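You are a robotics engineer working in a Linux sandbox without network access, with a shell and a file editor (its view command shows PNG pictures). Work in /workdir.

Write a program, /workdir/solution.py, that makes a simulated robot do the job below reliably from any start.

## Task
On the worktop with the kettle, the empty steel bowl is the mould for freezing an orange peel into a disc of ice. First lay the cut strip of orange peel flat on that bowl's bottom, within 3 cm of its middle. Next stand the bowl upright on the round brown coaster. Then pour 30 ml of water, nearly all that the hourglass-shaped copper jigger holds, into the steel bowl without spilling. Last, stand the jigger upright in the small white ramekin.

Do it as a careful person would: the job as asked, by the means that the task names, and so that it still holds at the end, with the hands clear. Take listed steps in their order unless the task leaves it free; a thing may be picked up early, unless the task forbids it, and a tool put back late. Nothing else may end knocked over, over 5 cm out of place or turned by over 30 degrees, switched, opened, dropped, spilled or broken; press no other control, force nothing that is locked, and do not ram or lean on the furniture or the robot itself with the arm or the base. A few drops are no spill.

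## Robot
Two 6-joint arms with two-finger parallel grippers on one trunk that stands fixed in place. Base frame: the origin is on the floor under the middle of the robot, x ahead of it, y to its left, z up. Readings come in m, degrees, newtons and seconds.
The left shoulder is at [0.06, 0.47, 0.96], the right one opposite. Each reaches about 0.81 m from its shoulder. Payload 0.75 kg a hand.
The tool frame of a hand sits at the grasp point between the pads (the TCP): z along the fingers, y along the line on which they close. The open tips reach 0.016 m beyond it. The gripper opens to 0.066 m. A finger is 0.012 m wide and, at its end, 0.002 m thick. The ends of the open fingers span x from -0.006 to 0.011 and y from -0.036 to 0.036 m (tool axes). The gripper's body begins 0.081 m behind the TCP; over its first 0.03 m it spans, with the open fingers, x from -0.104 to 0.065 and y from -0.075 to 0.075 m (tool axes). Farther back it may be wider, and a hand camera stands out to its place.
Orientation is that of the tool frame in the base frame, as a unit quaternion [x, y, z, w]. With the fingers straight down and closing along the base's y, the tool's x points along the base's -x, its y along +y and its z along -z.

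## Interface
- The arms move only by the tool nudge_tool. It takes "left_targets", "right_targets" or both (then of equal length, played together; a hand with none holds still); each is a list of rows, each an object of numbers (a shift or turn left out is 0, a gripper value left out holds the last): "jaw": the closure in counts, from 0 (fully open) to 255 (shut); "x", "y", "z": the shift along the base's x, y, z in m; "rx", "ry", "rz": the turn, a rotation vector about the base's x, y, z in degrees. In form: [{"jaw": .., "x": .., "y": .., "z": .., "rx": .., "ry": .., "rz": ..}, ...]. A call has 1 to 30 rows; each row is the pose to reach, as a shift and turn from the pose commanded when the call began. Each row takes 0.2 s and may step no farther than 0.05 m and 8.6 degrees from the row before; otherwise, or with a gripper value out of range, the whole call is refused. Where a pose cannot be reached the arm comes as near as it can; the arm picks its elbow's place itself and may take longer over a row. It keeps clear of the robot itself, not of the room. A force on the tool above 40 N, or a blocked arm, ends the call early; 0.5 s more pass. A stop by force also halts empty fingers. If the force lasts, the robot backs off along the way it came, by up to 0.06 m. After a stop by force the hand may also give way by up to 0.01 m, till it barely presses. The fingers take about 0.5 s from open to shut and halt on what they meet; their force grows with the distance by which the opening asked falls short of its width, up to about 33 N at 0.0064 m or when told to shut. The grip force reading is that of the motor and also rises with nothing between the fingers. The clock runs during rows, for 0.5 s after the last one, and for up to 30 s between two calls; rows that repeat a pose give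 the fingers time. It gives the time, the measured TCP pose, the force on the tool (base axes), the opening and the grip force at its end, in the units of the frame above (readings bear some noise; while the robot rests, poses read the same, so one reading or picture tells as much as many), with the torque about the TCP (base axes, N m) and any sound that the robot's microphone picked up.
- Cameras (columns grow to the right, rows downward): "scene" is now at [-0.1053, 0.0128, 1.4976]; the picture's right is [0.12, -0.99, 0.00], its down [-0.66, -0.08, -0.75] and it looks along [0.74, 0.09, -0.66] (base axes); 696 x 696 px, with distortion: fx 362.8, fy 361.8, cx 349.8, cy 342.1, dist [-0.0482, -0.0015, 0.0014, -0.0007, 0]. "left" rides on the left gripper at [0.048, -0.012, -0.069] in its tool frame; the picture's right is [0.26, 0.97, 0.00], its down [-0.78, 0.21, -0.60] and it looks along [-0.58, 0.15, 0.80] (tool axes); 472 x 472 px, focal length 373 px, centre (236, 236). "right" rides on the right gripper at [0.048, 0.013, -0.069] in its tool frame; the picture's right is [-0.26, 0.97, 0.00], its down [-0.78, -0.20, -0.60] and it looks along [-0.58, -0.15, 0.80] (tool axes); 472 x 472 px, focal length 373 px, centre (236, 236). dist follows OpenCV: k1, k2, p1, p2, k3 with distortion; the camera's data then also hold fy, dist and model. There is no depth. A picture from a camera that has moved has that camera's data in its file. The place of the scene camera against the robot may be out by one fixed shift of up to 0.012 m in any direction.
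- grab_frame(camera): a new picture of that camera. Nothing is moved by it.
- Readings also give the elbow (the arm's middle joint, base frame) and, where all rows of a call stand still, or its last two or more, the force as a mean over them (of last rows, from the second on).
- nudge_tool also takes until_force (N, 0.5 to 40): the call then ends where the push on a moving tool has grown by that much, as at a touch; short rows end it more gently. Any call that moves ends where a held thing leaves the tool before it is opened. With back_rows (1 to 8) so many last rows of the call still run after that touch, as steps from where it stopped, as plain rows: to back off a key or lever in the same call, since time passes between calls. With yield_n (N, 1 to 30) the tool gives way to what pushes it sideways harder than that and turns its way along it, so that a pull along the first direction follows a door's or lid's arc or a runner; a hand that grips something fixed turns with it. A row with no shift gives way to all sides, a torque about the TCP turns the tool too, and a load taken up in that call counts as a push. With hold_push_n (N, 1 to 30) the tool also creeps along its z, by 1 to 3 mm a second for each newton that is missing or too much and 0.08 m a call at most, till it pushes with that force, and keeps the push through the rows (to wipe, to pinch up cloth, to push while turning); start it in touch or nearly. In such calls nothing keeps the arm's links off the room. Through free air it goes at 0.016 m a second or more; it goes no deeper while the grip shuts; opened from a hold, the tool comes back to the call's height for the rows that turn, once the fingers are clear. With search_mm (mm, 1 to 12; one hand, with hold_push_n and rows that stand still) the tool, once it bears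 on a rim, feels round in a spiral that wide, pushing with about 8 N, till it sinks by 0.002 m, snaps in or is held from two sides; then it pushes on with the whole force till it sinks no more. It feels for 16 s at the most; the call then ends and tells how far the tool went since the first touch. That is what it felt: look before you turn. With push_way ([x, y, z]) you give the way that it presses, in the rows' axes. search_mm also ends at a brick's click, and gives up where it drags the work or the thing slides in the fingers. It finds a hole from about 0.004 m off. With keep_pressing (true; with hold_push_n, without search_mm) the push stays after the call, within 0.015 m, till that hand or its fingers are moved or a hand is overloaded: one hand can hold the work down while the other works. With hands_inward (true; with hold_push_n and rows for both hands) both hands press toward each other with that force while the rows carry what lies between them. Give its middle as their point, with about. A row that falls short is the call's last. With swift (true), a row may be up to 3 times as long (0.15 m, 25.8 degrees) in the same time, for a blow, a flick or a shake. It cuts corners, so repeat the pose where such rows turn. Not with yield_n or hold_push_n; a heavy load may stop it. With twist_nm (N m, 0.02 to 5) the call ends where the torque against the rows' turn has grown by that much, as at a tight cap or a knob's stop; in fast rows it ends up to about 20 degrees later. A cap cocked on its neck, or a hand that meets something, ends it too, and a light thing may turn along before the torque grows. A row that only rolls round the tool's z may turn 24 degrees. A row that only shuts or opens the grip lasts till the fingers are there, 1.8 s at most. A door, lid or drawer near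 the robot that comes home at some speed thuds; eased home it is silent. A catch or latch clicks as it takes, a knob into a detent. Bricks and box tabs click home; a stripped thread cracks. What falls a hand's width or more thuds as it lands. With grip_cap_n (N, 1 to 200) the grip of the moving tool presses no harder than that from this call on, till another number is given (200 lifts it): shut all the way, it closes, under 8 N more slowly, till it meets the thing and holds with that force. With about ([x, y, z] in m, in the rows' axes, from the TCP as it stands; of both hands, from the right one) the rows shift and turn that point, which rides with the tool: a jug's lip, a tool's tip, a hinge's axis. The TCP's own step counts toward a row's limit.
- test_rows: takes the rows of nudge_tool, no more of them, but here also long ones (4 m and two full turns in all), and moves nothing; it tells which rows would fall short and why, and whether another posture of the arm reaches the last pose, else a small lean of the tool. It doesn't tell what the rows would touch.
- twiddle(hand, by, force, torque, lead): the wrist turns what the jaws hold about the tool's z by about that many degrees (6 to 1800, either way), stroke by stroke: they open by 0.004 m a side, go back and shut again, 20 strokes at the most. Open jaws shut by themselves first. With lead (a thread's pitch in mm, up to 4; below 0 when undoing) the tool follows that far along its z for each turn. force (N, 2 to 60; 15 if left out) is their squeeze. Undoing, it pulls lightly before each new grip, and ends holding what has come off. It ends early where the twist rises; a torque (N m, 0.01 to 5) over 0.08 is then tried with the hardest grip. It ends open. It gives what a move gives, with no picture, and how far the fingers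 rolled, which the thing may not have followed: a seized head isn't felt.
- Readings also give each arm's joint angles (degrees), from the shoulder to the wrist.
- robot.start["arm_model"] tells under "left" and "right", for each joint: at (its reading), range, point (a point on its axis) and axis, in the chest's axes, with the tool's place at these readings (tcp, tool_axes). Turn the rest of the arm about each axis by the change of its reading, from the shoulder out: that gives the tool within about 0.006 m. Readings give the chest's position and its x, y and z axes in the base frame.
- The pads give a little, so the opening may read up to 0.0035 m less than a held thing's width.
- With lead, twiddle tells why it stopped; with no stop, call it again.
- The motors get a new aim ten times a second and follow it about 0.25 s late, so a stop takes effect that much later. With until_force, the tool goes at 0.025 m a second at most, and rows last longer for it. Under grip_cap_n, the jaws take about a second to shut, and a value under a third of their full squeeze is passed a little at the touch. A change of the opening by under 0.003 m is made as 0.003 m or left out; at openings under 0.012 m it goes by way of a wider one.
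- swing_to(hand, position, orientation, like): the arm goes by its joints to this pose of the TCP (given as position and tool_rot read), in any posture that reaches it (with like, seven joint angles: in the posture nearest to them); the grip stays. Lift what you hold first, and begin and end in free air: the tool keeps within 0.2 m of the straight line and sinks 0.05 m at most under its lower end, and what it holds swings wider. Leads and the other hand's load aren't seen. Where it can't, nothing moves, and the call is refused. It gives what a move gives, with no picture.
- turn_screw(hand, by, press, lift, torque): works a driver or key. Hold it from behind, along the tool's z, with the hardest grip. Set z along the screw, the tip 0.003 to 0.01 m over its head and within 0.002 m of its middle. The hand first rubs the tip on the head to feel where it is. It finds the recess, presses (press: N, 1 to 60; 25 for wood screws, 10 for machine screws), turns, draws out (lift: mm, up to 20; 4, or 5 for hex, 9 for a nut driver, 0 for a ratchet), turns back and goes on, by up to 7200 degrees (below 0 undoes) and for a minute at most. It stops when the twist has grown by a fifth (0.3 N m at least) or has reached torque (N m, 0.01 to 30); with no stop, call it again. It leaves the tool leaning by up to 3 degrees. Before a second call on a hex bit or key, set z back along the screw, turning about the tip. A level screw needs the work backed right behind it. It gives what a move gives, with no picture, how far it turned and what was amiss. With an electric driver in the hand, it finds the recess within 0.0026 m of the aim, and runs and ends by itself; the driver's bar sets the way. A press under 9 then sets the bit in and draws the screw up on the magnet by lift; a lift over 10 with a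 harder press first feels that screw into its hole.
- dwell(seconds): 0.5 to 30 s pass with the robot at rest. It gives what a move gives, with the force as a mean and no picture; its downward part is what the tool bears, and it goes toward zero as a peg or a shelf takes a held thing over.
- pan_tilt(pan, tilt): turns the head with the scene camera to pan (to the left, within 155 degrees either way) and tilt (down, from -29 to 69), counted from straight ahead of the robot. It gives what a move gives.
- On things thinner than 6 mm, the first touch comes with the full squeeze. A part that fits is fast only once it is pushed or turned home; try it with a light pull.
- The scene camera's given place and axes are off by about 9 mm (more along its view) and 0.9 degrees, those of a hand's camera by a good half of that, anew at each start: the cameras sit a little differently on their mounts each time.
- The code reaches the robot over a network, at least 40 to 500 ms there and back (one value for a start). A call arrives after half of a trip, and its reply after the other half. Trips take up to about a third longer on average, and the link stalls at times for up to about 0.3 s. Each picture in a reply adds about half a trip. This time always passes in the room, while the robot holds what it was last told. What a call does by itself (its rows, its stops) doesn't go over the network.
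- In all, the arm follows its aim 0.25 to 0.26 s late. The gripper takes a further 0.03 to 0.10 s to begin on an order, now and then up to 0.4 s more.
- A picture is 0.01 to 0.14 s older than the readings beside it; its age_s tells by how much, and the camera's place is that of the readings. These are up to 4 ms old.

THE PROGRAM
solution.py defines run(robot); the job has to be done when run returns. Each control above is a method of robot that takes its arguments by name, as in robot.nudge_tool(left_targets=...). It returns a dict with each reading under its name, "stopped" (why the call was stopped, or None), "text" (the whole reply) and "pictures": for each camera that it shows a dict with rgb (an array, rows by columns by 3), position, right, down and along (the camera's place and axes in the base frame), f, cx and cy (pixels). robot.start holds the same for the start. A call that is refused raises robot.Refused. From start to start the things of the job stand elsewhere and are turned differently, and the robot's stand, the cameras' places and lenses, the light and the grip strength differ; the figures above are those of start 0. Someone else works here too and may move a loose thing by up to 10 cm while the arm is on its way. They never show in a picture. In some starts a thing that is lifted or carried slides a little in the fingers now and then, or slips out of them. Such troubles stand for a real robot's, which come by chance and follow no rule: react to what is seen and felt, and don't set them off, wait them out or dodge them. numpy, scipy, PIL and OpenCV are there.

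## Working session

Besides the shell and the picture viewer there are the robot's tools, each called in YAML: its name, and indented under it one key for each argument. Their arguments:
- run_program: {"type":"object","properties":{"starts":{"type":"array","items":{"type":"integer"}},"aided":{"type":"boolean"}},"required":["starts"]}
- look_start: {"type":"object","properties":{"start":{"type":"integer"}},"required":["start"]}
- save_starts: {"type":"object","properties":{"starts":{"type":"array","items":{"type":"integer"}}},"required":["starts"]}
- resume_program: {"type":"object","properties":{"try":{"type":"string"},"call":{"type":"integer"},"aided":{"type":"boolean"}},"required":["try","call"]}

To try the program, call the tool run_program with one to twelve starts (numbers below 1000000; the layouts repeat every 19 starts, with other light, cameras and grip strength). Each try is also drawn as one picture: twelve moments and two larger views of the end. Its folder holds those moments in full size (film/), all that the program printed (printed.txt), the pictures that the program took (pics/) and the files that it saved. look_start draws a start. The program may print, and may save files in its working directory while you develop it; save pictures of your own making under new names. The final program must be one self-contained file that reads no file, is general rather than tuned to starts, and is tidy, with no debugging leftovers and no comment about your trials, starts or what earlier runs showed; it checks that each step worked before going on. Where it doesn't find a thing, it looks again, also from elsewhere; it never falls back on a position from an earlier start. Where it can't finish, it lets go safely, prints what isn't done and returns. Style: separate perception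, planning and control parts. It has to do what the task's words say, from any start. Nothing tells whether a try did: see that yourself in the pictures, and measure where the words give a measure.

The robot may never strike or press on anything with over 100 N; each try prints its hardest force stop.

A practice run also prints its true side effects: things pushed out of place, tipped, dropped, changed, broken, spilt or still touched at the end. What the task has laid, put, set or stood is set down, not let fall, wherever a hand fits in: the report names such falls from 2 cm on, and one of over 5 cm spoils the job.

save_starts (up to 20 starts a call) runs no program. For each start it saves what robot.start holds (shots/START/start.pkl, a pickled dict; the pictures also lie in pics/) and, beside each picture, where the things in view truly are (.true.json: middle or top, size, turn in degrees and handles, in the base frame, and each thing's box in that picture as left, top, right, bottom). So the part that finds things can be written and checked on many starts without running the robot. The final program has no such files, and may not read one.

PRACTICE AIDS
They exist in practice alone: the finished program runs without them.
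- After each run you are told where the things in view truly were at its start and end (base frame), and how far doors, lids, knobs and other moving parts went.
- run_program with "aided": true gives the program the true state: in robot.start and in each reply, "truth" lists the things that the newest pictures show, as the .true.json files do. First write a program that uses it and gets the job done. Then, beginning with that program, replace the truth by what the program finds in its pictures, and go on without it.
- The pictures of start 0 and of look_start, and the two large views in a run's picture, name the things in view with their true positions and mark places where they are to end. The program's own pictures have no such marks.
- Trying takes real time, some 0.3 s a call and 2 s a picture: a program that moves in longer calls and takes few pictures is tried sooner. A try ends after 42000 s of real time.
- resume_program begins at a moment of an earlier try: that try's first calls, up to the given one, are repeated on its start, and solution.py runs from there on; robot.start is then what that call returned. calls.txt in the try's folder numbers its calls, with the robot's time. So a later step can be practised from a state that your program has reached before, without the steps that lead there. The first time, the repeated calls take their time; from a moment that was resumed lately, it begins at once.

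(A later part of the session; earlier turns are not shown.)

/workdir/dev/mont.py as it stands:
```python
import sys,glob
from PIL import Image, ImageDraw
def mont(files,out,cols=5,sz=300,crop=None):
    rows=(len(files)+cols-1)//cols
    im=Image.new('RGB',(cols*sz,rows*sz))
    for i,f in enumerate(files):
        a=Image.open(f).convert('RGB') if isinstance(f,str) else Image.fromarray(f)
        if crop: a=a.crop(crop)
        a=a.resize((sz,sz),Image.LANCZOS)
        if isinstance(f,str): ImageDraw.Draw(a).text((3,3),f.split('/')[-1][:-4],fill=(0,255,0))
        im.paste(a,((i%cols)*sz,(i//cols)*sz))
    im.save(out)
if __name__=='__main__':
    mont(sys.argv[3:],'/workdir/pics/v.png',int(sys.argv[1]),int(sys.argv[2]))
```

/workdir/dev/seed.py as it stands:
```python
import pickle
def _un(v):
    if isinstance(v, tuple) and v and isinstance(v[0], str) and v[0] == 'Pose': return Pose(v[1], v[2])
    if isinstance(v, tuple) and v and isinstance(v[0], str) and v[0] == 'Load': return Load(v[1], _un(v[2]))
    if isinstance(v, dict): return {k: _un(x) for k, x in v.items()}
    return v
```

```bash
cd /workdir; sed -n 295,340p src/c_world.py; sed -n 1,80p src/d_plan.py
```

```text
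    def look(self, camera, *wanted):
        """Looks at all things, and harder for the wanted ones; returns the View and the names of those seen."""
        view = self.view(camera)
        for side, load in self.world.loads.items():
            if load and camera in (side, "scene"):
                self._check_load(view, side, load)
        if camera not in SHOULDERS:
            view.use_straight_edges()
        seen = view.spot_things(wanted)
        if camera in SHOULDERS:
            view.use_straight_edges()
        return view, seen

    def peel_between_fingers(self, side):
        picture = self.view(side).picture
        spots = box_points((0.008, 0.034), (-0.015, 0.015), (TIP - 0.006, TIP + 0.006))
        pixels = picture.project(tool_pose(side, self.true_joints(side)).to_outer(spots))
        return picture.look_up(np.maximum(picture.materials["peel"], picture.materials["fruit"]), pixels).mean() > 0.15

    def _check_load(self, view, side, load):
        """Follows a held thing that has slid in the fingers, and marks it as hidden."""
        tool = tool_pose(side, self.true_joints(side))
        if load.name == "peel":
            view.hide((tool @ load.pose).to_outer(box_points((-0.035, 0.035), (-0.025, 0.025), (0, 0.01))), 3)
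            return
        shape, pose = SHAPES[load.name], tool @ load.pose
        seen = None
        if load.name == "jigger" and view.camera == side:
            seen = fit_shape(view.picture, shape, pose, [0.003] * 3 + [3, 5], 0.004)
        elif load.name == "bowl" and view.camera == "scene":
            seen = fit_shape(view.picture, shape, pose, [0.01, 0.01, 0.002, 3, 3], 0.015)
        if seen and seen.quality > (0.2 if load.name == "jigger" else 0.6):
            pose = seen.pose
            self.world.loads[side] = Load(load.name, tool.inverse() @ pose)
        view.hide(pose.to_outer(shape.surface()), 3)


# ======================================================================================================
# Planning
# ======================================================================================================

JIGGER = SHAPES["jigger"]
MARGIN = 0.025          # clearance that is sought between a hand and other things
SAG = 0.01              # by so much a carried thing may slide down in the fingers
PEEL_OPENING, SLIDE_OPENING, BOWL_OPENING, JIGGER_OPENING = 0.066, 0.012, 0.04, 0.052
JIGGER_GRIP = 0.056     # height at which the jigger is gripped, just over its waist
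JIGGER_WAIST = 0.024
JIGGER_TAPER = 0.336    # growth of its width with height there
THROW = 0.015           # the stream lands about so far ahead of the jigger's lip
POUR_STATIONS = 13
BOWL_BERTH = ((0.04, 0.06, 0.068, 0.094, 0.1), (0.02, 0.04, 0.067, 0.067, 0.008))     # least height by radius

Plan = namedtuple("Plan", "cost poses")


def water_in_jigger(height, tilt=0.0):
    """Millilitres in the jigger when the water meets its lowest wall `height` over the foot."""
    step = 0.0002
    heights = np.arange(JIGGER_BOTTOM + step / 2, JIGGER.height, step)
    radii = JIGGER.radius_at(heights) - JIGGER_WALL
    shore = (heights - height) / np.tan(np.radians(max(tilt, 1e-3))) + JIGGER.radius_at(height) - JIGGER_WALL
    shore = np.clip(shore / radii, -1, 1)
    return 1e6 * step * float((radii ** 2 * (np.arccos(shore) - shore * np.sqrt(1 - shore ** 2))).sum())


def water_line(millilitres):
    """Height over the foot up to which so much water fills the upright jigger."""
    heights = np.linspace(JIGGER_BOTTOM, JIGGER.height, 40)
    return float(np.interp(millilitres, [water_in_jigger(height) for height in heights], heights))


def tilt_to_keep(millilitres):
    """Tilt at which the jigger pours out all but so much."""
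    tilts = np.arange(85.0, 20.0, -0.5)
    return float(np.interp(millilitres, [water_in_jigger(JIGGER.height, tilt) + 1e-6 * (90 - tilt)
                                         for tilt in tilts], tilts))


def load_points(load):
    if load is None:
        return np.zeros((0, 3))
    if load.name == "peel":
        return load.pose.to_outer(Shape.circle(-0.008, 0.032, 12))
    return load.pose.to_outer(SHAPES[load.name].surface(16))


def hold_for(tool, foot):
    """Pose in the tool frame of a thing that stands upright at `foot`."""
    return tool.inverse() @ standing(foot)


def facing(hold):
    """The same hold of a round thing, with its x axis turned the way that the fingers point."""
    return Pose(hold.p, hold.R @ about_z(heading(hold.R[2])))


def pouring_course(hold, tilt, way):
    """Tool poses in the bowl's frame that tilt the jigger towards the heading `way`, and the lip's mean height.

    They begin well over the rim; the stream lands in the middle, from as low as the jigger and the hand allow.
    """
    body = np.vstack(GRIPPER_PARTS + [finger_points(JIGGER_WAIST)] + [hold.to_outer(
        Shape.circle(h, JIGGER.radius_at(h), 12)) for h in np.linspace(0, JIGGER.height, 13)])
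    lip, tools, heights = -THROW * level(way), [], []
    angles = np.linspace(0, tilt, POUR_STATIONS)
    for angle in angles:
        R = turn(angle * level(way + 90))
        tools.append(Pose(lip - R @ (JIGGER.radius * level(way) + JIGGER.height * UP), R) @ hold.inverse())
        points = tools[-1].to_outer(body)
        heights.append((np.interp(np.hypot(points[:, 0], points[:, 1]), *BOWL_BERTH) - points[:, 2]).max())
    heights[0] = SHAPES["bowl"].height + MARGIN + SAG + JIGGER.height
    for k in range(1, len(angles)):
        heights[k] = max(heights[k:] + [heights[k - 1] - 0.003 * angles[1]])
    course = [tool.shifted(UP * height) for tool, height in zip(tools, heights)]
    return course, np.mean(heights[len(angles) // 2:])
```

```bash
cd /workdir; cat dev/x14.py; echo ------; cat dev/hooks.py; echo -----; cat dev/x12.py; echo ----; cat dev/mkx.py; echo ----; cat dev/rl.py; echo; cat dev/sub.py; cat dev/m10.py; ls runs | tail -30; ls runs/045_start0
```

```text
def my_course(hold, tilt, way, s, t=0.0, extra=0.0, n=13):
    body = np.vstack(GRIPPER_PARTS + [finger_points(JIGGER_WAIST)] + [hold.to_outer(
        Shape.circle(h, JIGGER.radius_at(h), 12)) for h in np.linspace(0, JIGGER.height, 25)])
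    lip, tools, heights = s * level(way) + t * level(way + 90), [], []
    angles = np.linspace(0, tilt, n)
    for angle in angles:
        R = turn(angle * level(way + 90))
        tools.append(Pose(lip - R @ (JIGGER.radius * level(way) + JIGGER.height * UP), R) @ hold.inverse())
        points = tools[-1].to_outer(body)
        heights.append((np.interp(np.hypot(points[:, 0], points[:, 1]), *BOWL_BERTH) - points[:, 2]).max())
    heights[0] = SHAPES["bowl"].height + MARGIN + SAG + JIGGER.height
    for k in range(1, len(angles)):
        heights[k] = max(heights[k:] + [heights[k - 1] - 0.003 * angles[1]])
    return [tool.shifted(UP * (height + extra)) for tool, height in zip(tools, heights)], np.array(heights) + extra


_fp = find_peel
def find_peel(picture, near, reach):
    r = _fp(picture, near, reach)
    if r or reach > 0.2: return r
    picture.materials['rind'] = np.maximum(picture.materials['peel'], picture.materials['fruit'])
    for area, patch in find_patches(picture, 'rind', near[2]):
        length = 2 * np.linalg.norm(patch.outline - patch.middle, axis=1).max()
        if 0.0017 < area < 0.0036 and length < 0.095 and gap(patch.middle, near) < reach: return patch

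def side_up(job):
    job.eyes.look('scene'); t = _S['truth']['orange peel']
    up = np.mean([c[2] for c in t['corners']]) < t['centre'][2]
    _p('PEEL', t, 'dome' if up else 'dish'); return up

def flip(job, V):
    arm = job.arms['left']; w = job.world
    def pick(self, now):
        foot, options = w.foot('peel'), []
        for f in (0, 180):
            az = w.peel_axis + f; R = pointing(az, 90 + V['a'])
            grasp = Pose(foot - TIP * R[:, 2] + UP * 0.001 + V['off'] * level(az), R)
            options.append((0, [grasp.shifted(UP * 0.05), grasp]))
        return self._best(options, now, PEEL_OPENING)
    job.look_from(arm, w.foot('peel'), 0.2, 85, 'peel')
    old = Planner.peel_pick; Planner.peel_pick = pick
    try: job.pick_peel(arm)
    finally: Planner.peel_pick = old
    job.eyes.look('left')
    spot = np.array([0.385, 0.175, TOP]); options = []
    for swing in range(-60, 61, 6):
        R = pointing(arm.planner.bearing(spot) + swing, 90 - V['b']); stand = Pose(spot + UP * V['h'] - TIP * R[:, 2], R)
        options.append((abs(swing) / 25, [stand.shifted(UP * 0.05), stand]))
    stand = need(arm.planner._best(options, arm.joints, OPEN), 'turn the peel over')[1]; R = stand.R
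    _p('stand', heading(R[:, 2]), joints_for('left', stand).round())
    arm.glide(arm.pose.shifted(UP * 0.025), 0.006, CALM)
    for leg in arm.planner.route(arm.joints, stand.shifted(UP * 0.04), arm.width, None): arm.follow(np.vstack([arm.joints, leg[1:]]), CALM)
    job.check_hold(arm)
    arm.glide(stand.shifted(UP * 0.01), 0.003); side_up(job)
    arm.glide(stand, 0.002); job.eyes.look('left'); side_up(job)
    w.loads['left'] = None; w.put('peel', spot - 0.02 * level(heading(R[:, 2])), 0.03)
    arm.set_jaws(OPEN, step=GENTLY); job.link.picture('left'); side_up(job)
    arm.glide(arm.pose.shifted(UP * 0.07), 0.008, CALM)
    job.look_from(arm, w.foot('peel'), 0.22, 85, 'peel')
    job.peel_picks = 0
    if not side_up(job): raise Trouble('not flipped')

def run(robot):
    global ATTEMPTS
    job = _S['job'] = Job(robot)
    P = robot.start['pictures']['scene']; key = min(KEYS, key=lambda k: abs(KEYS[k][0] - P['f']) + abs(KEYS[k][1] - P['cx']))
    V = dict(s=-0.05, t=0.0, secs=4, tilt=78, hold=2, way=-60, extra=0.0, frame=43, after=1.5, a=36, b=72, h=0.052, off=0.008); V.update(VAR[key])
    print('variant', VAR[key]); ATTEMPTS = 3
    job.attempt(job.survey)
    job.get_bearings(job.arms['left'], 'peel', 'bowl', 'coaster')
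    if job.attempt(lambda: flip(job, V)): return
    if job.attempt(job.lay_peel) or not side_up(job): print('not dome up in the bowl'); return
    job.attempt(job.stand_bowl)
    arm, left = job.arms['right'], job.arms['left']
    job.water = 37.2
    job.attempt(lambda: job.pick_jigger(78) if not arm.load else None)
    job.eyes.look('scene', 'bowl'); b = job.world.foot('bowl'); hold = facing(arm.load.pose)
    mount = job.eyes.mounts['left']; R = pointing(-72, 76)
    left.travel(Pose(b + [0.0, 0, 0.02] - R @ mount.to_outer(unit([0, -0.25, 1]) * 0.3), R))
    course, lip = my_course(hold, V['tilt'], V['way'], V['s'], V['t'], V['extra'])
    poses = [Pose(b, about_z(V['frame'])) @ t for t in course]
    _p('lip', lip.round(3), 'room', joint_room(np.array([joints_for('right', p) for p in poses])))
    arm.travel(poses[0])
    job.eyes.look('scene', 'bowl'); poses = [p.shifted(job.world.foot('bowl') - b) for p in poses]
    Q = np.array([joints_for('right', p) for p in poses]); Qup = np.array([joints_for('right', p.shifted(UP * 0.03)) for p in poses])
    def at(Q, angles): return np.column_stack([np.interp(angles, np.linspace(0, V['tilt'], len(Q)), c) for c in Q.T])
    shots = []
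    def snap(cam='left'):
        r = job.link.call('grab_frame', camera=cam)
        shots.append((job.link.readings['time'], r['pictures'][cam]['rgb'])); T = {t['name']: t for t in r.get('truth', [])}
        _p('snap', '%.1f' % _time.time(), T.get('orange peel'), T.get('steel cube bowl', {}).get('centre'), T.get('tall copper jigger', {}).get('tilt'))
    snap()
    arm.follow(np.vstack([arm.joints, at(Q, np.linspace(0, 29, 8))]), CALM, 6); arm.settle(tool_pose('right', at(Q, [29])[0]), 0.003)
    snap()
    rows = int(5 * V['secs'])
    forth = at(Q, [32] + list(np.linspace(37, V['tilt'], rows + 1)) + [V['tilt']] * V['hold'])
    back = np.linspace(V['tilt'], 36, 7)[1:]; w = np.linspace(0.3, 1.5, 6).clip(0, 1)[:, None]
    if V.get('split'):
        arm._pass_through(forth); snap(); arm._pass_through(at(Q, back) * (1 - w) + at(Qup, back) * w)
    else: arm._pass_through(np.vstack([forth, at(Q, back) * (1 - w) + at(Qup, back) * w]))
    t0 = job.link.readings['time']; snap()
    job.link.call('dwell', seconds=V['after']); snap()
    pickle.dump([(t - t0, im) for t, im in shots], open('shots.pkl', 'wb'))
------


# ---------------- development hooks ----------------
import pickle, copy, time as _time, traceback
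_N = {'bowl': 'steel cube bowl', 'coaster': 'coaster', 'ramekin': 'ramekin', 'jigger': 'tall copper jigger', 'peel': 'orange peel'}
_S = dict(truth={}, calls=0, looks=[], moves=[], job=None)
_LOG = open('dev.txt', 'w')
def _p(*a):
    print('[%d %.0fs]' % (_S['calls'], _S['job'].link.readings['time']), *a, file=_LOG); _LOG.flush()
def _mm(v): return '(' + ' '.join('%.0f' % x for x in np.asarray(v) * 1000) + ')'
def _f1(v): return '(' + ' '.join('%.1f' % x for x in v) + ')'
_call = Link.call
def _call2(self, control, **kw):
    _S['calls'] += 1
    r = _call(self, control, **kw)
    for t in r.get('truth', []): _S['truth'][t['name']] = dict(t, at=_S['calls'])
    if r.get('stopped') or any('reach' in k or 'sound' in k or 'heard' in k for k in r): _p('!!!', r['text'][:300].replace('\n', ' | '))
    if control == 'grab_frame': _S['pic'] = r['pictures'][kw['camera']]
    if control == 'nudge_tool':
        a = _S['job'].arms['left' if 'left_targets' in kw else 'right']
        _S['moves'].append((_S['calls'], a.side, a.aim.copy(), a.lead.copy(), joints_for(a.side, self.pose(a.side)), r[a.side + '_ft_force'], r[a.side + '_width']))
    return r
Link.call = _call2
_find = find_shape
def find_shape(picture, shape, feet, reach, lifts=(0.0,)):
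    r = _find(picture, shape, feet, reach, lifts)
    _S.setdefault('finds', []).append('%s%s%s' % ([k for k in SHAPES if SHAPES[k] is shape][0][0], 'W' if reach > 0.06 else '', ':%.2f/%.2f/%.2f' % (r[1], r[0].quality, r[0].share) if r else ':-'))
    return r
_put = World.put
def _put2(self, name, place, spread):
    _p('   put', name, np.round(place, 3), 'was', self.foot(name).round(3) if name in self.known else None); _put(self, name, place, spread)
World.put = _put2
_look = Eyes.look
def _look2(self, camera, *wanted):
    _S['finds'] = []; w = self.world
    pre = dict(world=copy.deepcopy(w.__dict__), mounts=dict(self.mounts), checks=dict(self.finger_checks), readings={k: v for k, v in self.link.readings.items() if k not in ('pictures', 'text')})
    before = {s: tool_pose(s, self.true_joints(s)) for s in SHOULDERS}
    v, seen = _look(self, camera, *wanted)
    _S['looks'].append(dict(pre, call=_S['calls'], camera=camera, wanted=wanted, pic=_S['pic'], truth=dict(_S['truth'])))
    s = ' '.join(n[0] + _mm((w.foot(n) - _S['truth'][_N[n]]['centre'])[:2]) if _N[n] in _S['truth'] else n[0] for n in THINGS if n in seen)
    if camera != 'scene':
        now = tool_pose(camera, self.true_joints(camera))
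        s += ' | d' + _mm(now.p - before[camera].p) + _f1(rotvec(now.R @ before[camera].R.T)) + ' je' + _f1(w.joint_errors(camera))
    for side, load in w.loads.items():
        if load:
            P = tool_pose(side, self.true_joints(side)) @ load.pose; t = _S['truth'].get(_N[load.name])
            mid = P.to_outer(UP * (SHAPES[load.name].height / 2 if load.name != 'peel' else 0.004))
            s += ' | held tilt %.1f' % angle_between(P.R[:, 2], UP) + (' true %s err %s' % (t.get('tilt'), _mm(mid - t['centre'])) if t and t['at'] == _S['calls'] else '')
    _p('look', camera, wanted, s, '|', ' '.join(_S['finds']))
    return v, seen
Eyes.look = _look2
def _wrap(cls, name, after=None):
    f = getattr(cls, name)
    def g(self, *a, **k):
        if after is None: _p('>>', name)
        r = f(self, *a, **k)
        if after: after(self, r, *a, **k)
        return r
    setattr(cls, name, g)
for _n in ('survey', 'lay_peel', 'pick_peel', 'stand_bowl', 'pick_bowl', 'pour_water', 'pick_jigger', 'stand_jigger', 'recover', 'put_back', 'find', 'let_go'): _wrap(Job, _n)
_wrap(Arm, 'glide', lambda s, r, goal, *a, **k: _p('   glide', s.side, goal.p.round(3), 'err', _mm(s.pose.p - goal.p), '%.1f' % s.pose.apart(goal)[1]))
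_wrap(Arm, 'travel', lambda s, r, goal, *a, **k: _p('   travel', s.side, goal.p.round(3), 'err', _mm(s.pose.p - goal.p), 'q', s.joints.round()))
_wrap(Arm, 'lower', lambda s, r, goal, *a, **k: _p('   lower', r, 'err', _mm(s.pose.p - goal.p)))
_wrap(Arm, 'set_jaws', lambda s, r, *a, **k: _p('   jaws', a, s.width, s.link.readings[s.side + '_gripper_force']))
_wrap(Job, 'measure_water', lambda s, r, *a: (_p('WATER', r), print('water', r)))
_wh = water_height
def water_height(*a):
    r = _wh(*a); _p('   water height', r); return r
_print = print
def run(robot):
    job = _S['job'] = Job(robot)
    global print
    def print(*a, **k):
        _print(*a, **k)
        if 'file' not in k: _p('PRINT', *a)
    try: job.run()
    except Exception: _print(traceback.format_exc()[-1500:])
    _print('calls', _S['calls'], 'time', job.link.readings['time'], 'water', job.water)
    pickle.dump(dict(looks=[{k: _plain(v) for k, v in l.items()} for l in _S['looks']], moves=_S['moves']), open('looks.pkl', 'wb'))
def _plain(v):
    if isinstance(v, Pose): return ('Pose', v.p, v.R)
    if isinstance(v, Load): return ('Load', v.name, _plain(v.pose))
    if isinstance(v, dict): return {k: _plain(x) for k, x in v.items()}
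    return v
-----

_pw, _sj = Job.pour_water, Job.stand_jigger
_shots = []
_wrap(Arm, 'sweep', lambda s, r, poses, *a, **k: _p('   sweep', s.side, poses[-1].p.round(3), 'err', _mm(s.pose.p - poses[-1].p), s.link.readings[s.side + '_ft_force']))
_wrap(Arm, 'dash', lambda s, r, goal, *a, **k: _p('   dash', s.side, goal.p.round(3), 'err', _mm(s.pose.p - goal.p)))
_tt = Job.tilt_through
def _tt2(job, arm, stations, pace, stride):
    t = job.link.readings['time']; r = _tt(job, arm, stations, pace, stride)
    _p('tilt_through', pace, 'took %.1f' % (job.link.readings['time'] - t), 'tilt %.1f' % arm.load_tilt)
    if pace == POUR_PACE:
        _S['t0'] = job.link.readings['time']; b = job.world.foot('bowl')
        lips = [s.to_outer(Shape.circle(JIGGER.height, JIGGER.radius, 36)) for s in stations]
        _p('LIPS', ' '.join(_mm(l[l[:, 2].argmin()] - b) for l in lips), 'heading %.0f' % heading(stations[-1].R[:, 2]), 'peel', _mm(job.world.foot('peel') - b), job.world.peel_axis)
    return r
Job.tilt_through = _tt2
def _sj2(job):
    _sj(job); _print('ending took %.1f' % (job.link.readings['time'] - _S['t0']))
Job.stand_jigger = _sj2
----
import sys, pickle, subprocess
L12 = [31, 50, 69, 88, 107, 126, 145, 164, 183, 202, 221, 240, 259, 278, 297, 316, 335, 354, 373, 430, 449, 468, 487, 506]
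def make(VAR, script='x13.py'):
    KEYS = {}
    for s in VAR:
        P = pickle.load(open('/workdir/shots/%d/start.pkl' % s, 'rb'))['pictures']['scene']; KEYS[s] = (float(P['f']), float(P['cx']))
    subprocess.run('cd /workdir; ./build.sh dev', shell=True)
    open('/workdir/solution.py', 'a').write('\nKEYS = %r\nVAR = %r\n' % (KEYS, VAR) + open('/workdir/dev/' + script).read())
    compile(open('/workdir/solution.py').read(), 's', 'exec'); print(list(VAR))
----
from lib import *
exec(open('/workdir/dev/seed.py').read())
import copy
class FakeLink(Link):
    def __init__(self, l): self.readings, self.pic = l['readings'], l['pic']
    def picture(self, camera): return self.pic
def looks(run): return [_un(l) for l in pickle.load(open(glob.glob(f'/workdir/runs/{run}*/looks.pkl')[0], 'rb'))['looks']]
def eyes_of(l):
    w = World(); w.__dict__.update(copy.deepcopy(l['world'])); e = Eyes(FakeLink(l), w); e.mounts = dict(l['mounts']); e.finger_checks = dict(l['checks']); return e

def sub(p,*pairs):
    s=open('/workdir/src/'+p).read()
    for a,b in pairs:
        assert s.count(a)==1,(p,a,s.count(a))
        s=s.replace(a,b)
    open('/workdir/src/'+p,'w').write(s)
import sys; sys.path.insert(0, '/workdir/dev')
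from mock import *
for run in ('035_start4', '035_start13', '035_start0', '035_start16', '035_start6', '035_start9', '035_start2', '035_start1','035_start5','035_start8','035_start14'):
    G, Robot = load(run, lambda L: [l for l in L if any(x and x.name == 'jigger' for x in l['world']['loads'].values())][0])
    G['DEAD_BAND'] = np.zeros(6); r = Robot(); job = G['_S']['job'] = G['Job'](r)
    job.eyes.look = lambda *a: (None, set(G['THINGS']))
    try:
        job.pour_water(); job.stand_jigger()
    except Exception as e:
        import traceback; print(run, 'EXC', traceback.format_exc()[-600:])
    print(run, job.jigger_arm.side)
print(open('dev.txt').read())
041_start449
041_start468
041_start487
041_start506
042_start449
043_start449
044_start107
044_start126
044_start145
044_start164
044_start183
044_start202
044_start221
044_start240
044_start31
044_start50
044_start69
044_start88
045_start107
045_start126
045_start145
045_start164
045_start183
045_start202
045_start221
045_start240
045_start31
045_start50
045_start69
045_start88ls: cannot access 'runs/045_start0': No such file or directory
```

```bash
cd /workdir; ls runs/045_start31; for d in runs/045_*; do echo == $d; head -1 $d/printed.txt; grep -E "PEEL|stand |PRINT|!!!" $d/dev.txt | sed -E "s/'name': 'orange peel', //" | cut -c1-260 | head -12; done | head -150
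```

```text
calls.txt
dev.txt
film.png
printed.txt
shots.pkl
solution.py
== runs/045_start107
variant {'secs': 4, 'after': 4, 'a': 38, 'b': 70, 'h': 0.047}
[38 53s] stand -66.22978420279982 [ -24.    2.  137. -116.   44.  141.]
[45 70s] PEEL {'centre': [0.382, 0.173, 0.96], 'corners': [[0.398, 0.173, 0.944], [0.394, 0.189, 0.973], [0.361, 0.177, 0.983], [0.367, 0.163, 0.944]], 'top_z': 0.99, 'at': 45} dish
[48 72s] PEEL {'centre': [0.382, 0.172, 0.951], 'corners': [[0.398, 0.173, 0.935], [0.394, 0.189, 0.964], [0.361, 0.177, 0.974], [0.367, 0.163, 0.935]], 'top_z': 0.981, 'at': 48} dish
[51 76s] PEEL {'centre': [0.371, 0.209, 0.914], 'corners': [[0.389, 0.184, 0.914], [0.381, 0.234, 0.912], [0.347, 0.23, 0.912], [0.369, 0.176, 0.912]], 'top_z': 0.918, 'at': 51} dome
[59 89s] PEEL {'centre': [0.371, 0.209, 0.914], 'corners': [[0.389, 0.184, 0.914], [0.381, 0.234, 0.912], [0.347, 0.23, 0.912], [0.369, 0.176, 0.912]], 'top_z': 0.918, 'at': 59} dome
[111 158s] PEEL {'centre': [0.511, 0.331, 0.918], 'corners': [[0.539, 0.319, 0.918], [0.506, 0.358, 0.916], [0.48, 0.337, 0.916], [0.527, 0.302, 0.916]], 'top_z': 0.922, 'at': 111} dome
== runs/045_start126
variant {'secs': 4, 'after': 4, 's': -0.015, 'a': 34, 'b': 75, 'h': 0.056}
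[37 51s] stand -66.22978420279982 [ -23.    3.  138. -121.   50.  146.]
[79 121s] stand -12.229784202799804 [ -64.    5.  135.  111.   55. -142.]
[86 136s] PEEL {'centre': [0.372, 0.182, 0.962], 'corners': [[0.395, 0.196, 0.956], [0.364, 0.193, 0.978], [0.355, 0.174, 0.975], [0.382, 0.162, 0.965]], 'top_z': 0.98, 'at': 86} dish
[89 138s] PEEL {'centre': [0.371, 0.182, 0.952], 'corners': [[0.395, 0.196, 0.946], [0.364, 0.194, 0.968], [0.355, 0.175, 0.965], [0.381, 0.162, 0.951]], 'top_z': 0.97, 'at': 89} dish
[92 153s] PEEL {'centre': [0.365, 0.19, 0.914], 'corners': [[0.396, 0.191, 0.916], [0.374, 0.216, 0.917], [0.335, 0.184, 0.915], [0.344, 0.164, 0.918]], 'top_z': 0.919, 'at': 92} dish
[100 165s] PEEL {'centre': [0.365, 0.19, 0.914], 'corners': [[0.396, 0.191, 0.916], [0.374, 0.216, 0.917], [0.335, 0.184, 0.915], [0.344, 0.164, 0.918]], 'top_z': 0.919, 'at': 100} dish
[124 195s] stand -66.22978420279982 [ -23.    3.  138. -121.   50.  146.]
[131 211s] PEEL {'centre': [0.385, 0.171, 0.968], 'corners': [[0.408, 0.17, 0.948], [0.388, 0.193, 0.987], [0.366, 0.179, 0.989], [0.376, 0.156, 0.947]], 'top_z': 0.996, 'at': 131} dome
[134 213s] PEEL {'centre': [0.384, 0.172, 0.957], 'corners': [[0.407, 0.17, 0.937], [0.387, 0.193, 0.977], [0.365, 0.179, 0.978], [0.375, 0.157, 0.936]], 'top_z': 0.985, 'at': 134} dish
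[137 217s] PEEL {'centre': [0.369, 0.187, 0.914], 'corners': [[0.39, 0.162, 0.918], [0.375, 0.219, 0.916], [0.346, 0.202, 0.917], [0.369, 0.157, 0.915]], 'top_z': 0.919, 'at': 137} dish
[145 230s] PEEL {'centre': [0.369, 0.187, 0.914], 'corners': [[0.39, 0.162, 0.918], [0.375, 0.219, 0.916], [0.346, 0.202, 0.917], [0.369, 0.157, 0.915]], 'top_z': 0.919, 'at': 145} dish
== runs/045_start145
variant {'secs': 6, 'after': 2.5}
[39 46s] stand -66.22978420279982 [ -24.    2.  138. -118.   46.  143.]
[46 60s] PEEL {'centre': [0.384, 0.176, 0.965], 'corners': [[0.4, 0.176, 0.949], [0.395, 0.193, 0.977], [0.363, 0.18, 0.988], [0.371, 0.165, 0.943]], 'top_z': 0.995, 'at': 46} dome
[49 62s] PEEL {'centre': [0.383, 0.174, 0.956], 'corners': [[0.4, 0.177, 0.943], [0.394, 0.191, 0.968], [0.361, 0.177, 0.977], [0.37, 0.163, 0.933]], 'top_z': 0.985, 'at': 49} dome
[52 66s] PEEL {'centre': [0.359, 0.205, 0.914], 'corners': [[0.388, 0.196, 0.914], [0.352, 0.231, 0.912], [0.327, 0.209, 0.912], [0.377, 0.178, 0.912]], 'top_z': 0.918, 'at': 52} dome
[60 76s] PEEL {'centre': [0.359, 0.205, 0.914], 'corners': [[0.388, 0.196, 0.914], [0.352, 0.231, 0.912], [0.327, 0.209, 0.912], [0.377, 0.178, 0.912]], 'top_z': 0.918, 'at': 60} dome
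[105 124s] PEEL {'centre': [0.513, 0.331, 0.918], 'corners': [[0.543, 0.338, 0.918], [0.493, 0.35, 0.916], [0.484, 0.318, 0.916], [0.543, 0.317, 0.916]], 'top_z': 0.922, 'at': 105} dome
== runs/045_start164
variant {'secs': 4, 'after': 4, 'a': 38, 'b': 70, 'h': 0.047}
[37 46s] stand -66.22978420279982 [ -24.    2.  137. -116.   44.  141.]
[44 61s] PEEL {'centre': [0.387, 0.174, 0.967], 'corners': [[0.402, 0.169, 0.941], [0.397, 0.193, 0.979], [0.365, 0.18, 0.989], [0.375, 0.162, 0.945]], 'top_z': 0.995, 'at': 44} dome
[47 63s] PEEL {'centre': [0.388, 0.177, 0.956], 'corners': [[0.404, 0.172, 0.93], [0.398, 0.195, 0.968], [0.367, 0.182, 0.978], [0.376, 0.165, 0.934]], 'top_z': 0.985, 'at': 47} dome
[50 67s] PEEL {'centre': [0.371, 0.197, 0.914], 'corners': [[0.396, 0.18, 0.914], [0.372, 0.224, 0.912], [0.341, 0.21, 0.912], [0.381, 0.166, 0.912]], 'top_z': 0.918, 'at': 50} dome
[58 78s] PEEL {'centre': [0.371, 0.197, 0.914], 'corners': [[0.396, 0.18, 0.914], [0.372, 0.224, 0.912], [0.341, 0.21, 0.912], [0.381, 0.166, 0.912]], 'top_z': 0.918, 'at': 58} dome
[101 129s] PEEL {'centre': [0.511, 0.331, 0.918], 'corners': [[0.542, 0.33, 0.918], [0.498, 0.355, 0.916], [0.48, 0.327, 0.916], [0.536, 0.309, 0.916]], 'top_z': 0.922, 'at': 101} dome
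== runs/045_start183
variant {'secs': 4, 'after': 4, 's': -0.015, 'a': 34, 'b': 75, 'h': 0.056}
[38 48s] stand -66.22978420279982 [ -23.    3.  138. -121.   50.  146.]
[45 63s] PEEL {'centre': [0.381, 0.173, 0.968], 'corners': [[0.398, 0.172, 0.954], [0.392, 0.19, 0.979], [0.362, 0.178, 0.991], [0.367, 0.161, 0.946]], 'top_z': 0.998, 'at': 45} dome
[48 65s] PEEL {'centre': [0.383, 0.172, 0.96], 'corners': [[0.4, 0.172, 0.946], [0.394, 0.19, 0.97], [0.364, 0.177, 0.983], [0.369, 0.161, 0.937]], 'top_z': 0.989, 'at': 48} dome
[51 69s] PEEL {'centre': [0.373, 0.203, 0.914], 'corners': [[0.389, 0.177, 0.914], [0.385, 0.227, 0.912], [0.351, 0.226, 0.912], [0.369, 0.17, 0.912]], 'top_z': 0.918, 'at': 51} dome
[59 81s] PEEL {'centre': [0.373, 0.203, 0.914], 'corners': [[0.389, 0.177, 0.914], [0.385, 0.227, 0.912], [0.351, 0.226, 0.912], [0.369, 0.17, 0.912]], 'top_z': 0.918, 'at': 59} dome
[107 138s] PEEL {'centre': [0.511, 0.33, 0.918], 'corners': [[0.538, 0.316, 0.918], [0.509, 0.357, 0.916], [0.48, 0.339, 0.916], [0.524, 0.3, 0.916]], 'top_z': 0.922, 'at': 107} dome
== runs/045_start202
variant {'secs': 6, 'after': 2.5}
[35 49s] !!! time: 49.3 | left_position: [0.3724, 0.1282, 0.9294] | left_tool_rot: [0.928, 0.19, 0.312, -0.08] | left_ft_force: [-2.0, 4.6, -1.5] | left_wrist_torque: [0.0, -0.11, -0.07] | left_width: 0.0357 | left_gripper_force: 1.6 | left_joint angles: [62.8
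[40 52s] stand -66.22978420279982 [ -24.    2.  138. -118.   46.  143.]
[47 68s] PEEL {'centre': [0.384, 0.173, 0.973], 'corners': [[0.403, 0.163, 0.951], [0.392, 0.194, 0.981], [0.36, 0.183, 0.989], [0.377, 0.153, 0.952]], 'top_z': 0.997, 'at': 47} dome
[50 70s] PEEL {'centre': [0.385, 0.172, 0.961], 'corners': [[0.404, 0.162, 0.939], [0.393, 0.193, 0.97], [0.361, 0.182, 0.978], [0.378, 0.153, 0.94]], 'top_z': 0.985, 'at': 50} dome
[53 74s] PEEL {'centre': [0.381, 0.224, 0.914], 'corners': [[0.4, 0.205, 0.917], [0.388, 0.254, 0.915], [0.367, 0.254, 0.918], [0.368, 0.195, 0.916]], 'top_z': 0.919, 'at': 53} dish
[61 86s] PEEL {'centre': [0.381, 0.224, 0.914], 'corners': [[0.4, 0.205, 0.917], [0.388, 0.254, 0.915], [0.367, 0.254, 0.918], [0.368, 0.195, 0.916]], 'top_z': 0.919, 'at': 61} dish
[85 114s] stand -66.22978420279982 [ -24.    2.  138. -118.   46.  143.]
[92 129s] PEEL {'centre': [0.382, 0.174, 0.967], 'corners': [[0.398, 0.172, 0.95], [0.393, 0.191, 0.977], [0.362, 0.18, 0.99], [0.368, 0.162, 0.946]], 'top_z': 0.996, 'at': 92} dome
[95 131s] PEEL {'centre': [0.383, 0.173, 0.955], 'corners': [[0.399, 0.171, 0.938], [0.394, 0.191, 0.965], [0.363, 0.18, 0.978], [0.369, 0.161, 0.934]], 'top_z': 0.984, 'at': 95} dome
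[98 135s] PEEL {'centre': [0.377, 0.202, 0.914], 'corners': [[0.394, 0.177, 0.914], [0.389, 0.227, 0.912], [0.356, 0.226, 0.912], [0.374, 0.17, 0.912]], 'top_z': 0.918, 'at': 98} dome
[106 147s] PEEL {'centre': [0.377, 0.202, 0.914], 'corners': [[0.394, 0.177, 0.914], [0.389, 0.227, 0.912], [0.356, 0.226, 0.912], [0.374, 0.17, 0.912]], 'top_z': 0.918, 'at': 106} dome
[162 222s] PEEL {'centre': [0.511, 0.333, 0.918], 'corners': [[0.538, 0.319, 0.918], [0.509, 0.36, 0.916], [0.481, 0.342, 0.916], [0.525, 0.303, 0.916]], 'top_z': 0.922, 'at': 162} dome
== runs/045_start221
variant {'secs': 4, 'after': 4, 'a': 38, 'b': 70, 'h': 0.047}
[40 43s] stand -66.22978420279982 [ -24.    2.  137. -116.   44.  141.]
[47 57s] PEEL {'centre': [0.383, 0.174, 0.964], 'corners': [[0.398, 0.174, 0.94], [0.395, 0.19, 0.972], [0.361, 0.177, 0.985], [0.369, 0.164, 0.947]], 'top_z': 0.994, 'at': 47} dome
[50 58s] PEEL {'centre': [0.382, 0.173, 0.954], 'corners': [[0.397, 0.173, 0.929], [0.394, 0.19, 0.962], [0.36, 0.176, 0.974], [0.368, 0.164, 0.937]], 'top_z': 0.984, 'at': 50} dome
[53 62s] PEEL {'centre': [0.366, 0.203, 0.914], 'corners': [[0.385, 0.179, 0.914], [0.377, 0.228, 0.912], [0.343, 0.225, 0.912], [0.365, 0.17, 0.912]], 'top_z': 0.918, 'at': 53} dome
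[61 72s] PEEL {'centre': [0.366, 0.203, 0.914], 'corners': [[0.385, 0.179, 0.914], [0.377, 0.228, 0.912], [0.343, 0.225, 0.912], [0.365, 0.17, 0.912]], 'top_z': 0.918, 'at': 61} dome
[110 121s] PEEL {'centre': [0.512, 0.333, 0.918], 'corners': [[0.54, 0.322, 0.918], [0.507, 0.36, 0.916], [0.48, 0.339, 0.916], [0.528, 0.304, 0.916]], 'top_z': 0.922, 'at': 110} dome
== runs/045_start240
variant {'secs': 4, 'after': 4, 's': -0.015, 'a': 34, 'b': 75, 'h': 0.056}
[38 45s] stand -66.22978420279982 [ -23.    3.  138. -121.   50.  146.]
[45 60s] PEEL {'centre': [0.384, 0.171, 0.975], 'corners': [[0.402, 0.162, 0.953], [0.391, 0.192, 0.984], [0.36, 0.18, 0.994], [0.376, 0.154, 0.953]], 'top_z': 1.001, 'at': 45} dome
[48 62s] PEEL {'centre': [0.385, 0.172, 0.966], 'corners': [[0.403, 0.162, 0.943], [0.392, 0.192, 0.975], [0.361, 0.18, 0.984], [0.377, 0.154, 0.943]], 'top_z': 0.991, 'at': 48} dome
[51 66s] PEEL {'centre': [0.365, 0.189, 0.914], 'corners': [[0.39, 0.172, 0.914], [0.366, 0.217, 0.912], [0.335, 0.202, 0.912], [0.374, 0.158, 0.912]], 'top_z': 0.918, 'at': 51} dome
[59 77s] PEEL {'centre': [0.365, 0.189, 0.914], 'corners': [[0.39, 0.172, 0.914], [0.366, 0.217, 0.912], [0.335, 0.202, 0.912], [0.374, 0.158, 0.912]], 'top_z': 0.918, 'at': 59} dome
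[103 125s] PEEL {'centre': [0.511, 0.332, 0.918], 'corners': [[0.541, 0.331, 0.918], [0.497, 0.356, 0.916], [0.479, 0.327, 0.916], [0.536, 0.311, 0.916]], 'top_z': 0.922, 'at': 103} dome
== runs/045_start31
variant {'secs': 6, 'after': 2.5}
[39 55s] stand -60.229784202799806 [ -28.    0.  140. -129.   42.  149.]
[46 72s] PEEL {'centre': [0.383, 0.175, 0.962], 'corners': [[0.399, 0.178, 0.945], [0.393, 0.192, 0.971], [0.363, 0.176, 0.983], [0.369, 0.164, 0.946]], 'top_z': 0.992, 'at': 46} dome
[49 74s] PEEL {'centre': [0.385, 0.175, 0.95], 'corners': [[0.401, 0.179, 0.934], [0.394, 0.193, 0.959], [0.364, 0.176, 0.972], [0.371, 0.164, 0.934]], 'top_z': 0.98, 'at': 49} dome
[52 79s] PEEL {'centre': [0.367, 0.201, 0.914], 'corners': [[0.394, 0.185, 0.914], [0.367, 0.228, 0.912], [0.338, 0.212, 0.912], [0.379, 0.17, 0.912]], 'top_z': 0.918, 'at': 52} dome
[60 92s] PEEL {'centre': [0.367, 0.201, 0.914], 'corners': [[0.394, 0.185, 0.914], [0.367, 0.228, 0.912], [0.338, 0.212, 0.912], [0.379, 0.17, 0.912]], 'top_z': 0.918, 'at': 60} dome
[110 158s] PEEL {'centre': [0.511, 0.329, 0.918], 'corners': [[0.541, 0.33, 0.918], [0.496, 0.352, 0.916], [0.479, 0.322, 0.916], [0.537, 0.309, 0.916]], 'top_z': 0.922, 'at': 110} dome
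== runs/045_start50
variant {'secs': 4, 'after': 4, 'a': 38, 'b': 70, 'h': 0.047}
[34 44s] !!! time: 44.4 | left_position: [0.3699, 0.1243, 0.9291] | left_tool_rot: [0.92, 0.192, 0.334, -0.069] | left_ft_force: [-1.9, 2.8, -1.1] | left_mean force: [1.75, -5.77, 1.06] | left_wrist_torque: [-0.21, -0.08, -0.2] | left_width: 0.0342 | left_grip
[68 87s] stand -66.22978420279982 [ -24.    2.  137. -116.   44.  141.]
[75 102s] PEEL {'centre': [0.384, 0.175, 0.962], 'corners': [[0.4, 0.177, 0.948], [0.395, 0.192, 0.974], [0.363, 0.178, 0.984], [0.37, 0.164, 0.94]], 'top_z': 0.991, 'at': 75} dome
[78 103s] PEEL {'centre': [0.381, 0.172, 0.95], 'corners': [[0.397, 0.173, 0.934], [0.393, 0.189, 0.962], [0.361, 0.177, 0.973], [0.366, 0.162, 0.934]], 'top_z': 0.98, 'at': 78} dish
[81 107s] PEEL {'centre': [0.383, 0.18, 0.914], 'corners': [[0.398, 0.151, 0.918], [0.395, 0.21, 0.916], [0.363, 0.199, 0.917], [0.377, 0.15, 0.915]], 'top_z': 0.919, 'at': 81} dish
[89 117s] PEEL {'centre': [0.383, 0.18, 0.914], 'corners': [[0.398, 0.151, 0.918], [0.395, 0.21, 0.916], [0.363, 0.199, 0.917], [0.377, 0.15, 0.915]], 'top_z': 0.919, 'at': 89} dish
[113 145s] stand -18.229784202799806 [ -60.    2.  137.  116.   44. -141.]
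[120 161s] PEEL {'centre': [0.385, 0.174, 0.964], 'corners': [[0.401, 0.181, 0.94], [0.376, 0.193, 0.975], [0.365, 0.162, 0.985], [0.39, 0.157, 0.941]], 'top_z': 0.992, 'at': 120} dome
[123 162s] PEEL {'centre': [0.385, 0.174, 0.953], 'corners': [[0.401, 0.182, 0.929], [0.376, 0.194, 0.964], [0.365, 0.162, 0.975], [0.39, 0.157, 0.93]], 'top_z': 0.981, 'at': 123} dome
[126 166s] PEEL {'centre': [0.353, 0.177, 0.914], 'corners': [[0.382, 0.186, 0.914], [0.333, 0.195, 0.912], [0.325, 0.163, 0.912], [0.384, 0.165, 0.912]], 'top_z': 0.918, 'at': 126} dome
[134 177s] PEEL {'centre': [0.353, 0.177, 0.914], 'corners': [[0.382, 0.186, 0.914], [0.333, 0.195, 0.912], [0.325, 0.163, 0.912], [0.384, 0.165, 0.912]], 'top_z': 0.918, 'at': 134} dome
[178 227s] PEEL {'centre': [0.512, 0.33, 0.918], 'corners': [[0.544, 0.336, 0.916], [0.532, 0.354, 0.918], [0.485, 0.335, 0.916], [0.496, 0.303, 0.916]], 'top_z': 0.922, 'at': 178} dome
== runs/045_start69
variant {'secs': 4, 'after': 4, 's': -0.015, 'a': 34, 'b': 75, 'h': 0.056}
[39 49s] stand -66.22978420279982 [ -23.    3.  138. -121.   50.  146.]
[46 64s] PEEL {'centre': [0.382, 0.174, 0.966], 'corners': [[0.398, 0.173, 0.95], [0.393, 0.191, 0.977], [0.361, 0.18, 0.989], [0.368, 0.162, 0.944]], 'top_z': 0.995, 'at': 46} dome
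[49 66s] PEEL {'centre': [0.381, 0.176, 0.956], 'corners': [[0.396, 0.171, 0.932], [0.393, 0.193, 0.967], [0.36, 0.182, 0.978], [0.368, 0.164, 0.934]], 'top_z': 0.985, 'at': 49} dome
[52 70s] PEEL {'centre': [0.416, 0.163, 0.914], 'corners': [[0.443, 0.157, 0.917], [0.406, 0.191, 0.915], [0.388, 0.18, 0.918], [0.421, 0.131, 0.916]], 'top_z': 0.919, 'at': 52} dish
[60 82s] PEEL {'centre': [0.416, 0.163, 0.914], 'corners': [[0.443, 0.157, 0.917], [0.406, 0.191, 0.915], [0.388, 0.18, 0.918], [0.421, 0.131, 0.916]], 'top_z': 0.919, 'at': 60} dish
[86 115s] stand -30.229784202799806 [ -53.   -0.  143.  146.   42. -160.]
[94 133s] PEEL {'centre': [0.383, 0.178, 0.971], 'corners': [[0.391, 0.195, 0.951], [0.39, 0.196, 0.953], [0.369, 0.163, 0.962], [0.375, 0.161, 0.981]], 'top_z': 1.005, 'at': 94} dome
[97 135s] PEEL {'centre': [0.382, 0.177, 0.96], 'corners': [[0.39, 0.195, 0.94], [0.389, 0.196, 0.942], [0.368, 0.162, 0.951], [0.375, 0.161, 0.971]], 'top_z': 0.994, 'at': 97} dome
[100 139s] PEEL {'centre': [0.37, 0.185, 0.914], 'corners': [[0.402, 0.183, 0.912], [0.35, 0.211, 0.912], [0.341, 0.192, 0.914], [0.379, 0.159, 0.912]], 'top_z': 0.918, 'at': 100} dome
[108 151s] PEEL {'centre': [0.37, 0.185, 0.914], 'corners': [[0.402, 0.183, 0.912], [0.35, 0.211, 0.912], [0.341, 0.192, 0.914], [0.379, 0.159, 0.912]], 'top_z': 0.918, 'at': 108} dome
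[156 206s] PEEL {'centre': [0.511, 0.333, 0.918], 'corners': [[0.539, 0.347, 0.916], [0.48, 0.345, 0.916], [0.482, 0.324, 0.918], [0.532, 0.315, 0.916]], 'top_z': 0.922, 'at': 156} dome
[171 230s] !!! time: 229.8 | left_position: [0.4349, 0.3568, 0.9871] | left_tool_rot: [-0.593, 0.804, -0.025, 0.034] | left_ft_force: [2.1, -1.2, 2.0] | left_wrist_torque: [0.12, 0.11, 0.02] | left_width: 0.0 | left_gripper_force: 18.8 | left_joint angles: [17
== runs/045_start88
variant {'secs': 6, 'after': 2.5}
[37 45s] stand -66.22978420279982 [ -24.    2.  138. -118.   46.  143.]
[44 60s] PEEL {'centre': [0.381, 0.176, 0.964], 'corners': [[0.397, 0.181, 0.951], [0.393, 0.191, 0.972], [0.36, 0.175, 0.986], [0.366, 0.167, 0.947]], 'top_z': 0.995, 'at': 44} dish
[48 63s] PEEL {'centre': [0.384, 0.176, 0.955], 'corners': [[0.4, 0.181, 0.942], [0.396, 0.192, 0.963], [0.363, 0.175, 0.977], [0.369, 0.168, 0.938]], 'top_z': 0.986, 'at': 48} dome
[51 67s] PEEL {'centre': [0.388, 0.174, 0.914], 'corners': [[0.405, 0.153, 0.917], [0.398, 0.203, 0.915], [0.377, 0.205, 0.918], [0.372, 0.147, 0.916]], 'top_z': 0.919, 'at': 51} dish
[59 78s] PEEL {'centre': [0.388, 0.174, 0.914], 'corners': [[0.405, 0.153, 0.917], [0.398, 0.203, 0.915], [0.377, 0.205, 0.918], [0.372, 0.147, 0.916]], 'top_z': 0.919, 'at': 59} dish
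[86 106s] stand -66.22978420279982 [ -24.    2.  138. -118.   46.  143.]
[94 121s] PEEL {'centre': [0.383, 0.177, 0.959], 'corners': [[0.399, 0.184, 0.947], [0.396, 0.191, 0.966], [0.366, 0.173, 0.977], [0.367, 0.171, 0.952]], 'top_z': 0.99, 'at': 94} dish
[97 123s] PEEL {'centre': [0.382, 0.175, 0.952], 'corners': [[0.399, 0.182, 0.94], [0.396, 0.189, 0.96], [0.365, 0.171, 0.971], [0.366, 0.169, 0.945]], 'top_z': 0.983, 'at': 97} dish
[100 127s] PEEL {'centre': [0.391, 0.167, 0.914], 'corners': [[0.414, 0.181, 0.917], [0.364, 0.182, 0.914], [0.359, 0.161, 0.918], [0.416, 0.148, 0.916]], 'top_z': 0.919, 'at': 100} dish
[108 138s] PEEL {'centre': [0.391, 0.167, 0.914], 'corners': [[0.414, 0.181, 0.917], [0.364, 0.182, 0.914], [0.358, 0.161, 0.918], [0.416, 0.148, 0.916]], 'top_z': 0.919, 'at': 108} dish
[132 168s] stand -66.22978420279982 [ -24.    2.  138. -118.   46.  143.]
[139 183s] PEEL {'centre': [0.383, 0.178, 0.971], 'corners': [[0.402, 0.182, 0.947], [0.39, 0.196, 0.991], [0.365, 0.17, 0.961], [0.372, 0.166, 0.949]], 'top_z': 1.003, 'at': 139} dome
```

```bash
cd /workdir; cat runs/045_start31/printed.txt | cut -c1-600 | head -40; cat dev/lib.py dev/mock.py; cat dev/t12.py; ls shots | wc -l
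```

```text
variant {'secs': 6, 'after': 2.5}
import sys, os, pickle, glob, json, time
for _f in sorted(glob.glob('/workdir/src/[a-f]_*.py')): exec(compile(open(_f).read(), _f, 'exec'))
from mont import mont
NAMES = {'bowl': 'steel cube bowl', 'coaster': 'coaster', 'ramekin': 'ramekin', 'jigger': 'tall copper jigger', 'peel': 'orange peel'}
def load(run): return pickle.load(open(f'/workdir/runs/{run}/log.pkl', 'rb'))['log']
def read_pose(r, k): return Pose(np.array(r[k + '_position']), Rotation.from_quat(r[k + '_tool_rot']).as_matrix())
def draw(im, pic, shape, pose, col=(0, 255, 0), z=1):
    pts, _ = shape.outline(pose.to_inner(pic.camera.p), 0.1 * shape.radius)
    for u in pic.project(pose.to_outer(pts)):
        if np.abs(u).max() < 5000: cv2.circle(im, tuple((((u + .5) * z - .5) * 16).astype(int)), 14, col, -1, cv2.LINE_AA, 4)
"""Smoke test of solution.py from a logged moment with a kinematic stand-in for the robot."""
import sys, os, pickle, glob, copy, numpy as np
from scipy.spatial.transform import Rotation as Ro
def load(run, pick):
    os.makedirs('/tmp/mock', exist_ok=True); os.chdir('/tmp/mock')
    G = {'__name__': 'sol'}; exec(open('/workdir/solution.py').read(), G); exec(open('/workdir/dev/seed.py').read(), G)
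    L = [G['_un'](l) for l in pickle.load(open(glob.glob(f'/workdir/runs/{run}*/looks.pkl')[0], 'rb'))['looks']]
    l = pick(L); pics = {x['camera']: x['pic'] for x in L if x['call'] <= l['call']}
    class Robot:
        class Refused(Exception): pass
        def __init__(s): s.start = dict(l['readings'], pictures=pics, stopped=None, text=''); s.r = dict(s.start); s.log = []
        def nudge_tool(s, **k):
            r = s.r = dict(s.r)
            for side in ('left', 'right'):
                if side + '_targets' in k:
                    rows = k[side + '_targets']; assert 1 <= len(rows) <= 30; w = rows[-1]; r['time'] += 0.6 + 0.2 * len(rows)
                    r[side + '_position'] = list(np.add(r[side + '_position'], [w.get(a, 0) for a in 'xyz']))
                    r[side + '_tool_rot'] = list((Ro.from_rotvec([w.get('r' + a, 0) for a in 'xyz'], degrees=True) * Ro.from_quat(r[side + '_tool_rot'])).as_quat())
                    if 'jaw' in w: r[side + '_width'] = 0.066 * (1 - w['jaw'] / 255)
            return r
        def dwell(s, seconds): s.r = dict(s.r, time=s.r['time'] + seconds); return s.r
        def pan_tilt(s, **k): return s.r
        def grab_frame(s, camera):
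            p = dict(pics[camera])
            if camera != 'scene':
                c = G['Pose'](np.array(s.r[camera + '_position']), Ro.from_quat(s.r[camera + '_tool_rot']).as_matrix()) @ l['mounts'][camera]
                p.update(position=c.p, right=c.R[:, 0], down=c.R[:, 1], along=c.R[:, 2], rgb=p['rgb'] * 0 + 100)
            return dict(pictures={camera: p}, stopped=None, text='')
    init = G['Job'].__init__
    def seeded(job, robot):
        init(job, robot); job.world.__dict__.update(copy.deepcopy(l['world'])); job.eyes.mounts = dict(l['mounts']); job.eyes.finger_checks = dict(l['checks']); job.water = 37.0
        job.jigger_arm = next((a for a in job.arms.values() if a.load and a.load.name == 'jigger'), None)
    G['Job'].__init__ = seeded
    return G, Robot
from rl import *
import json
def load(f):
    d=json.load(open(f[:-4]+'.json')); d['rgb']=cv2.imread(f)[...,::-1].copy(); return Picture(d)
rows=[]
for f in sorted(glob.glob('../runs/045*/pics/*_left.png')+glob.glob('../runs/045*/pics/*_scene.png'))[::3]:
    P=load(f); P.materials['rind']=np.maximum(P.materials['peel'],P.materials['fruit'])
    light,red,yel=cv2.split(cv2.GaussianBlur(P.channels,(0,0),0.8)); ch,hue=np.hypot(red,yel),np.degrees(np.arctan2(yel,red))
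    for area,p in find_patches(P,'rind',TOP+0.008)[:4]:
        if area<0.0012 or area>0.02: continue
        px=P.project(p.middle+0.35*(p.outline-p.middle)); px2=P.project(p.middle+0.8*(p.outline-p.middle))
        rows.append((f[8:].replace('/pics',''),area,p.whole,p.middle[0],p.middle[1],*[np.median(P.look_up(m,q)) for q in (px,px2) for m in (ch,hue,light)]))
for r in sorted(rows,key=lambda r:(r[3]>0.65,round(r[5],1)))[::4]: print('%-32s a %.4f %d (%.2f %.2f) mid %.2f %3.0f %5.2f rim %.2f %3.0f %5.2f'%r)
43
```

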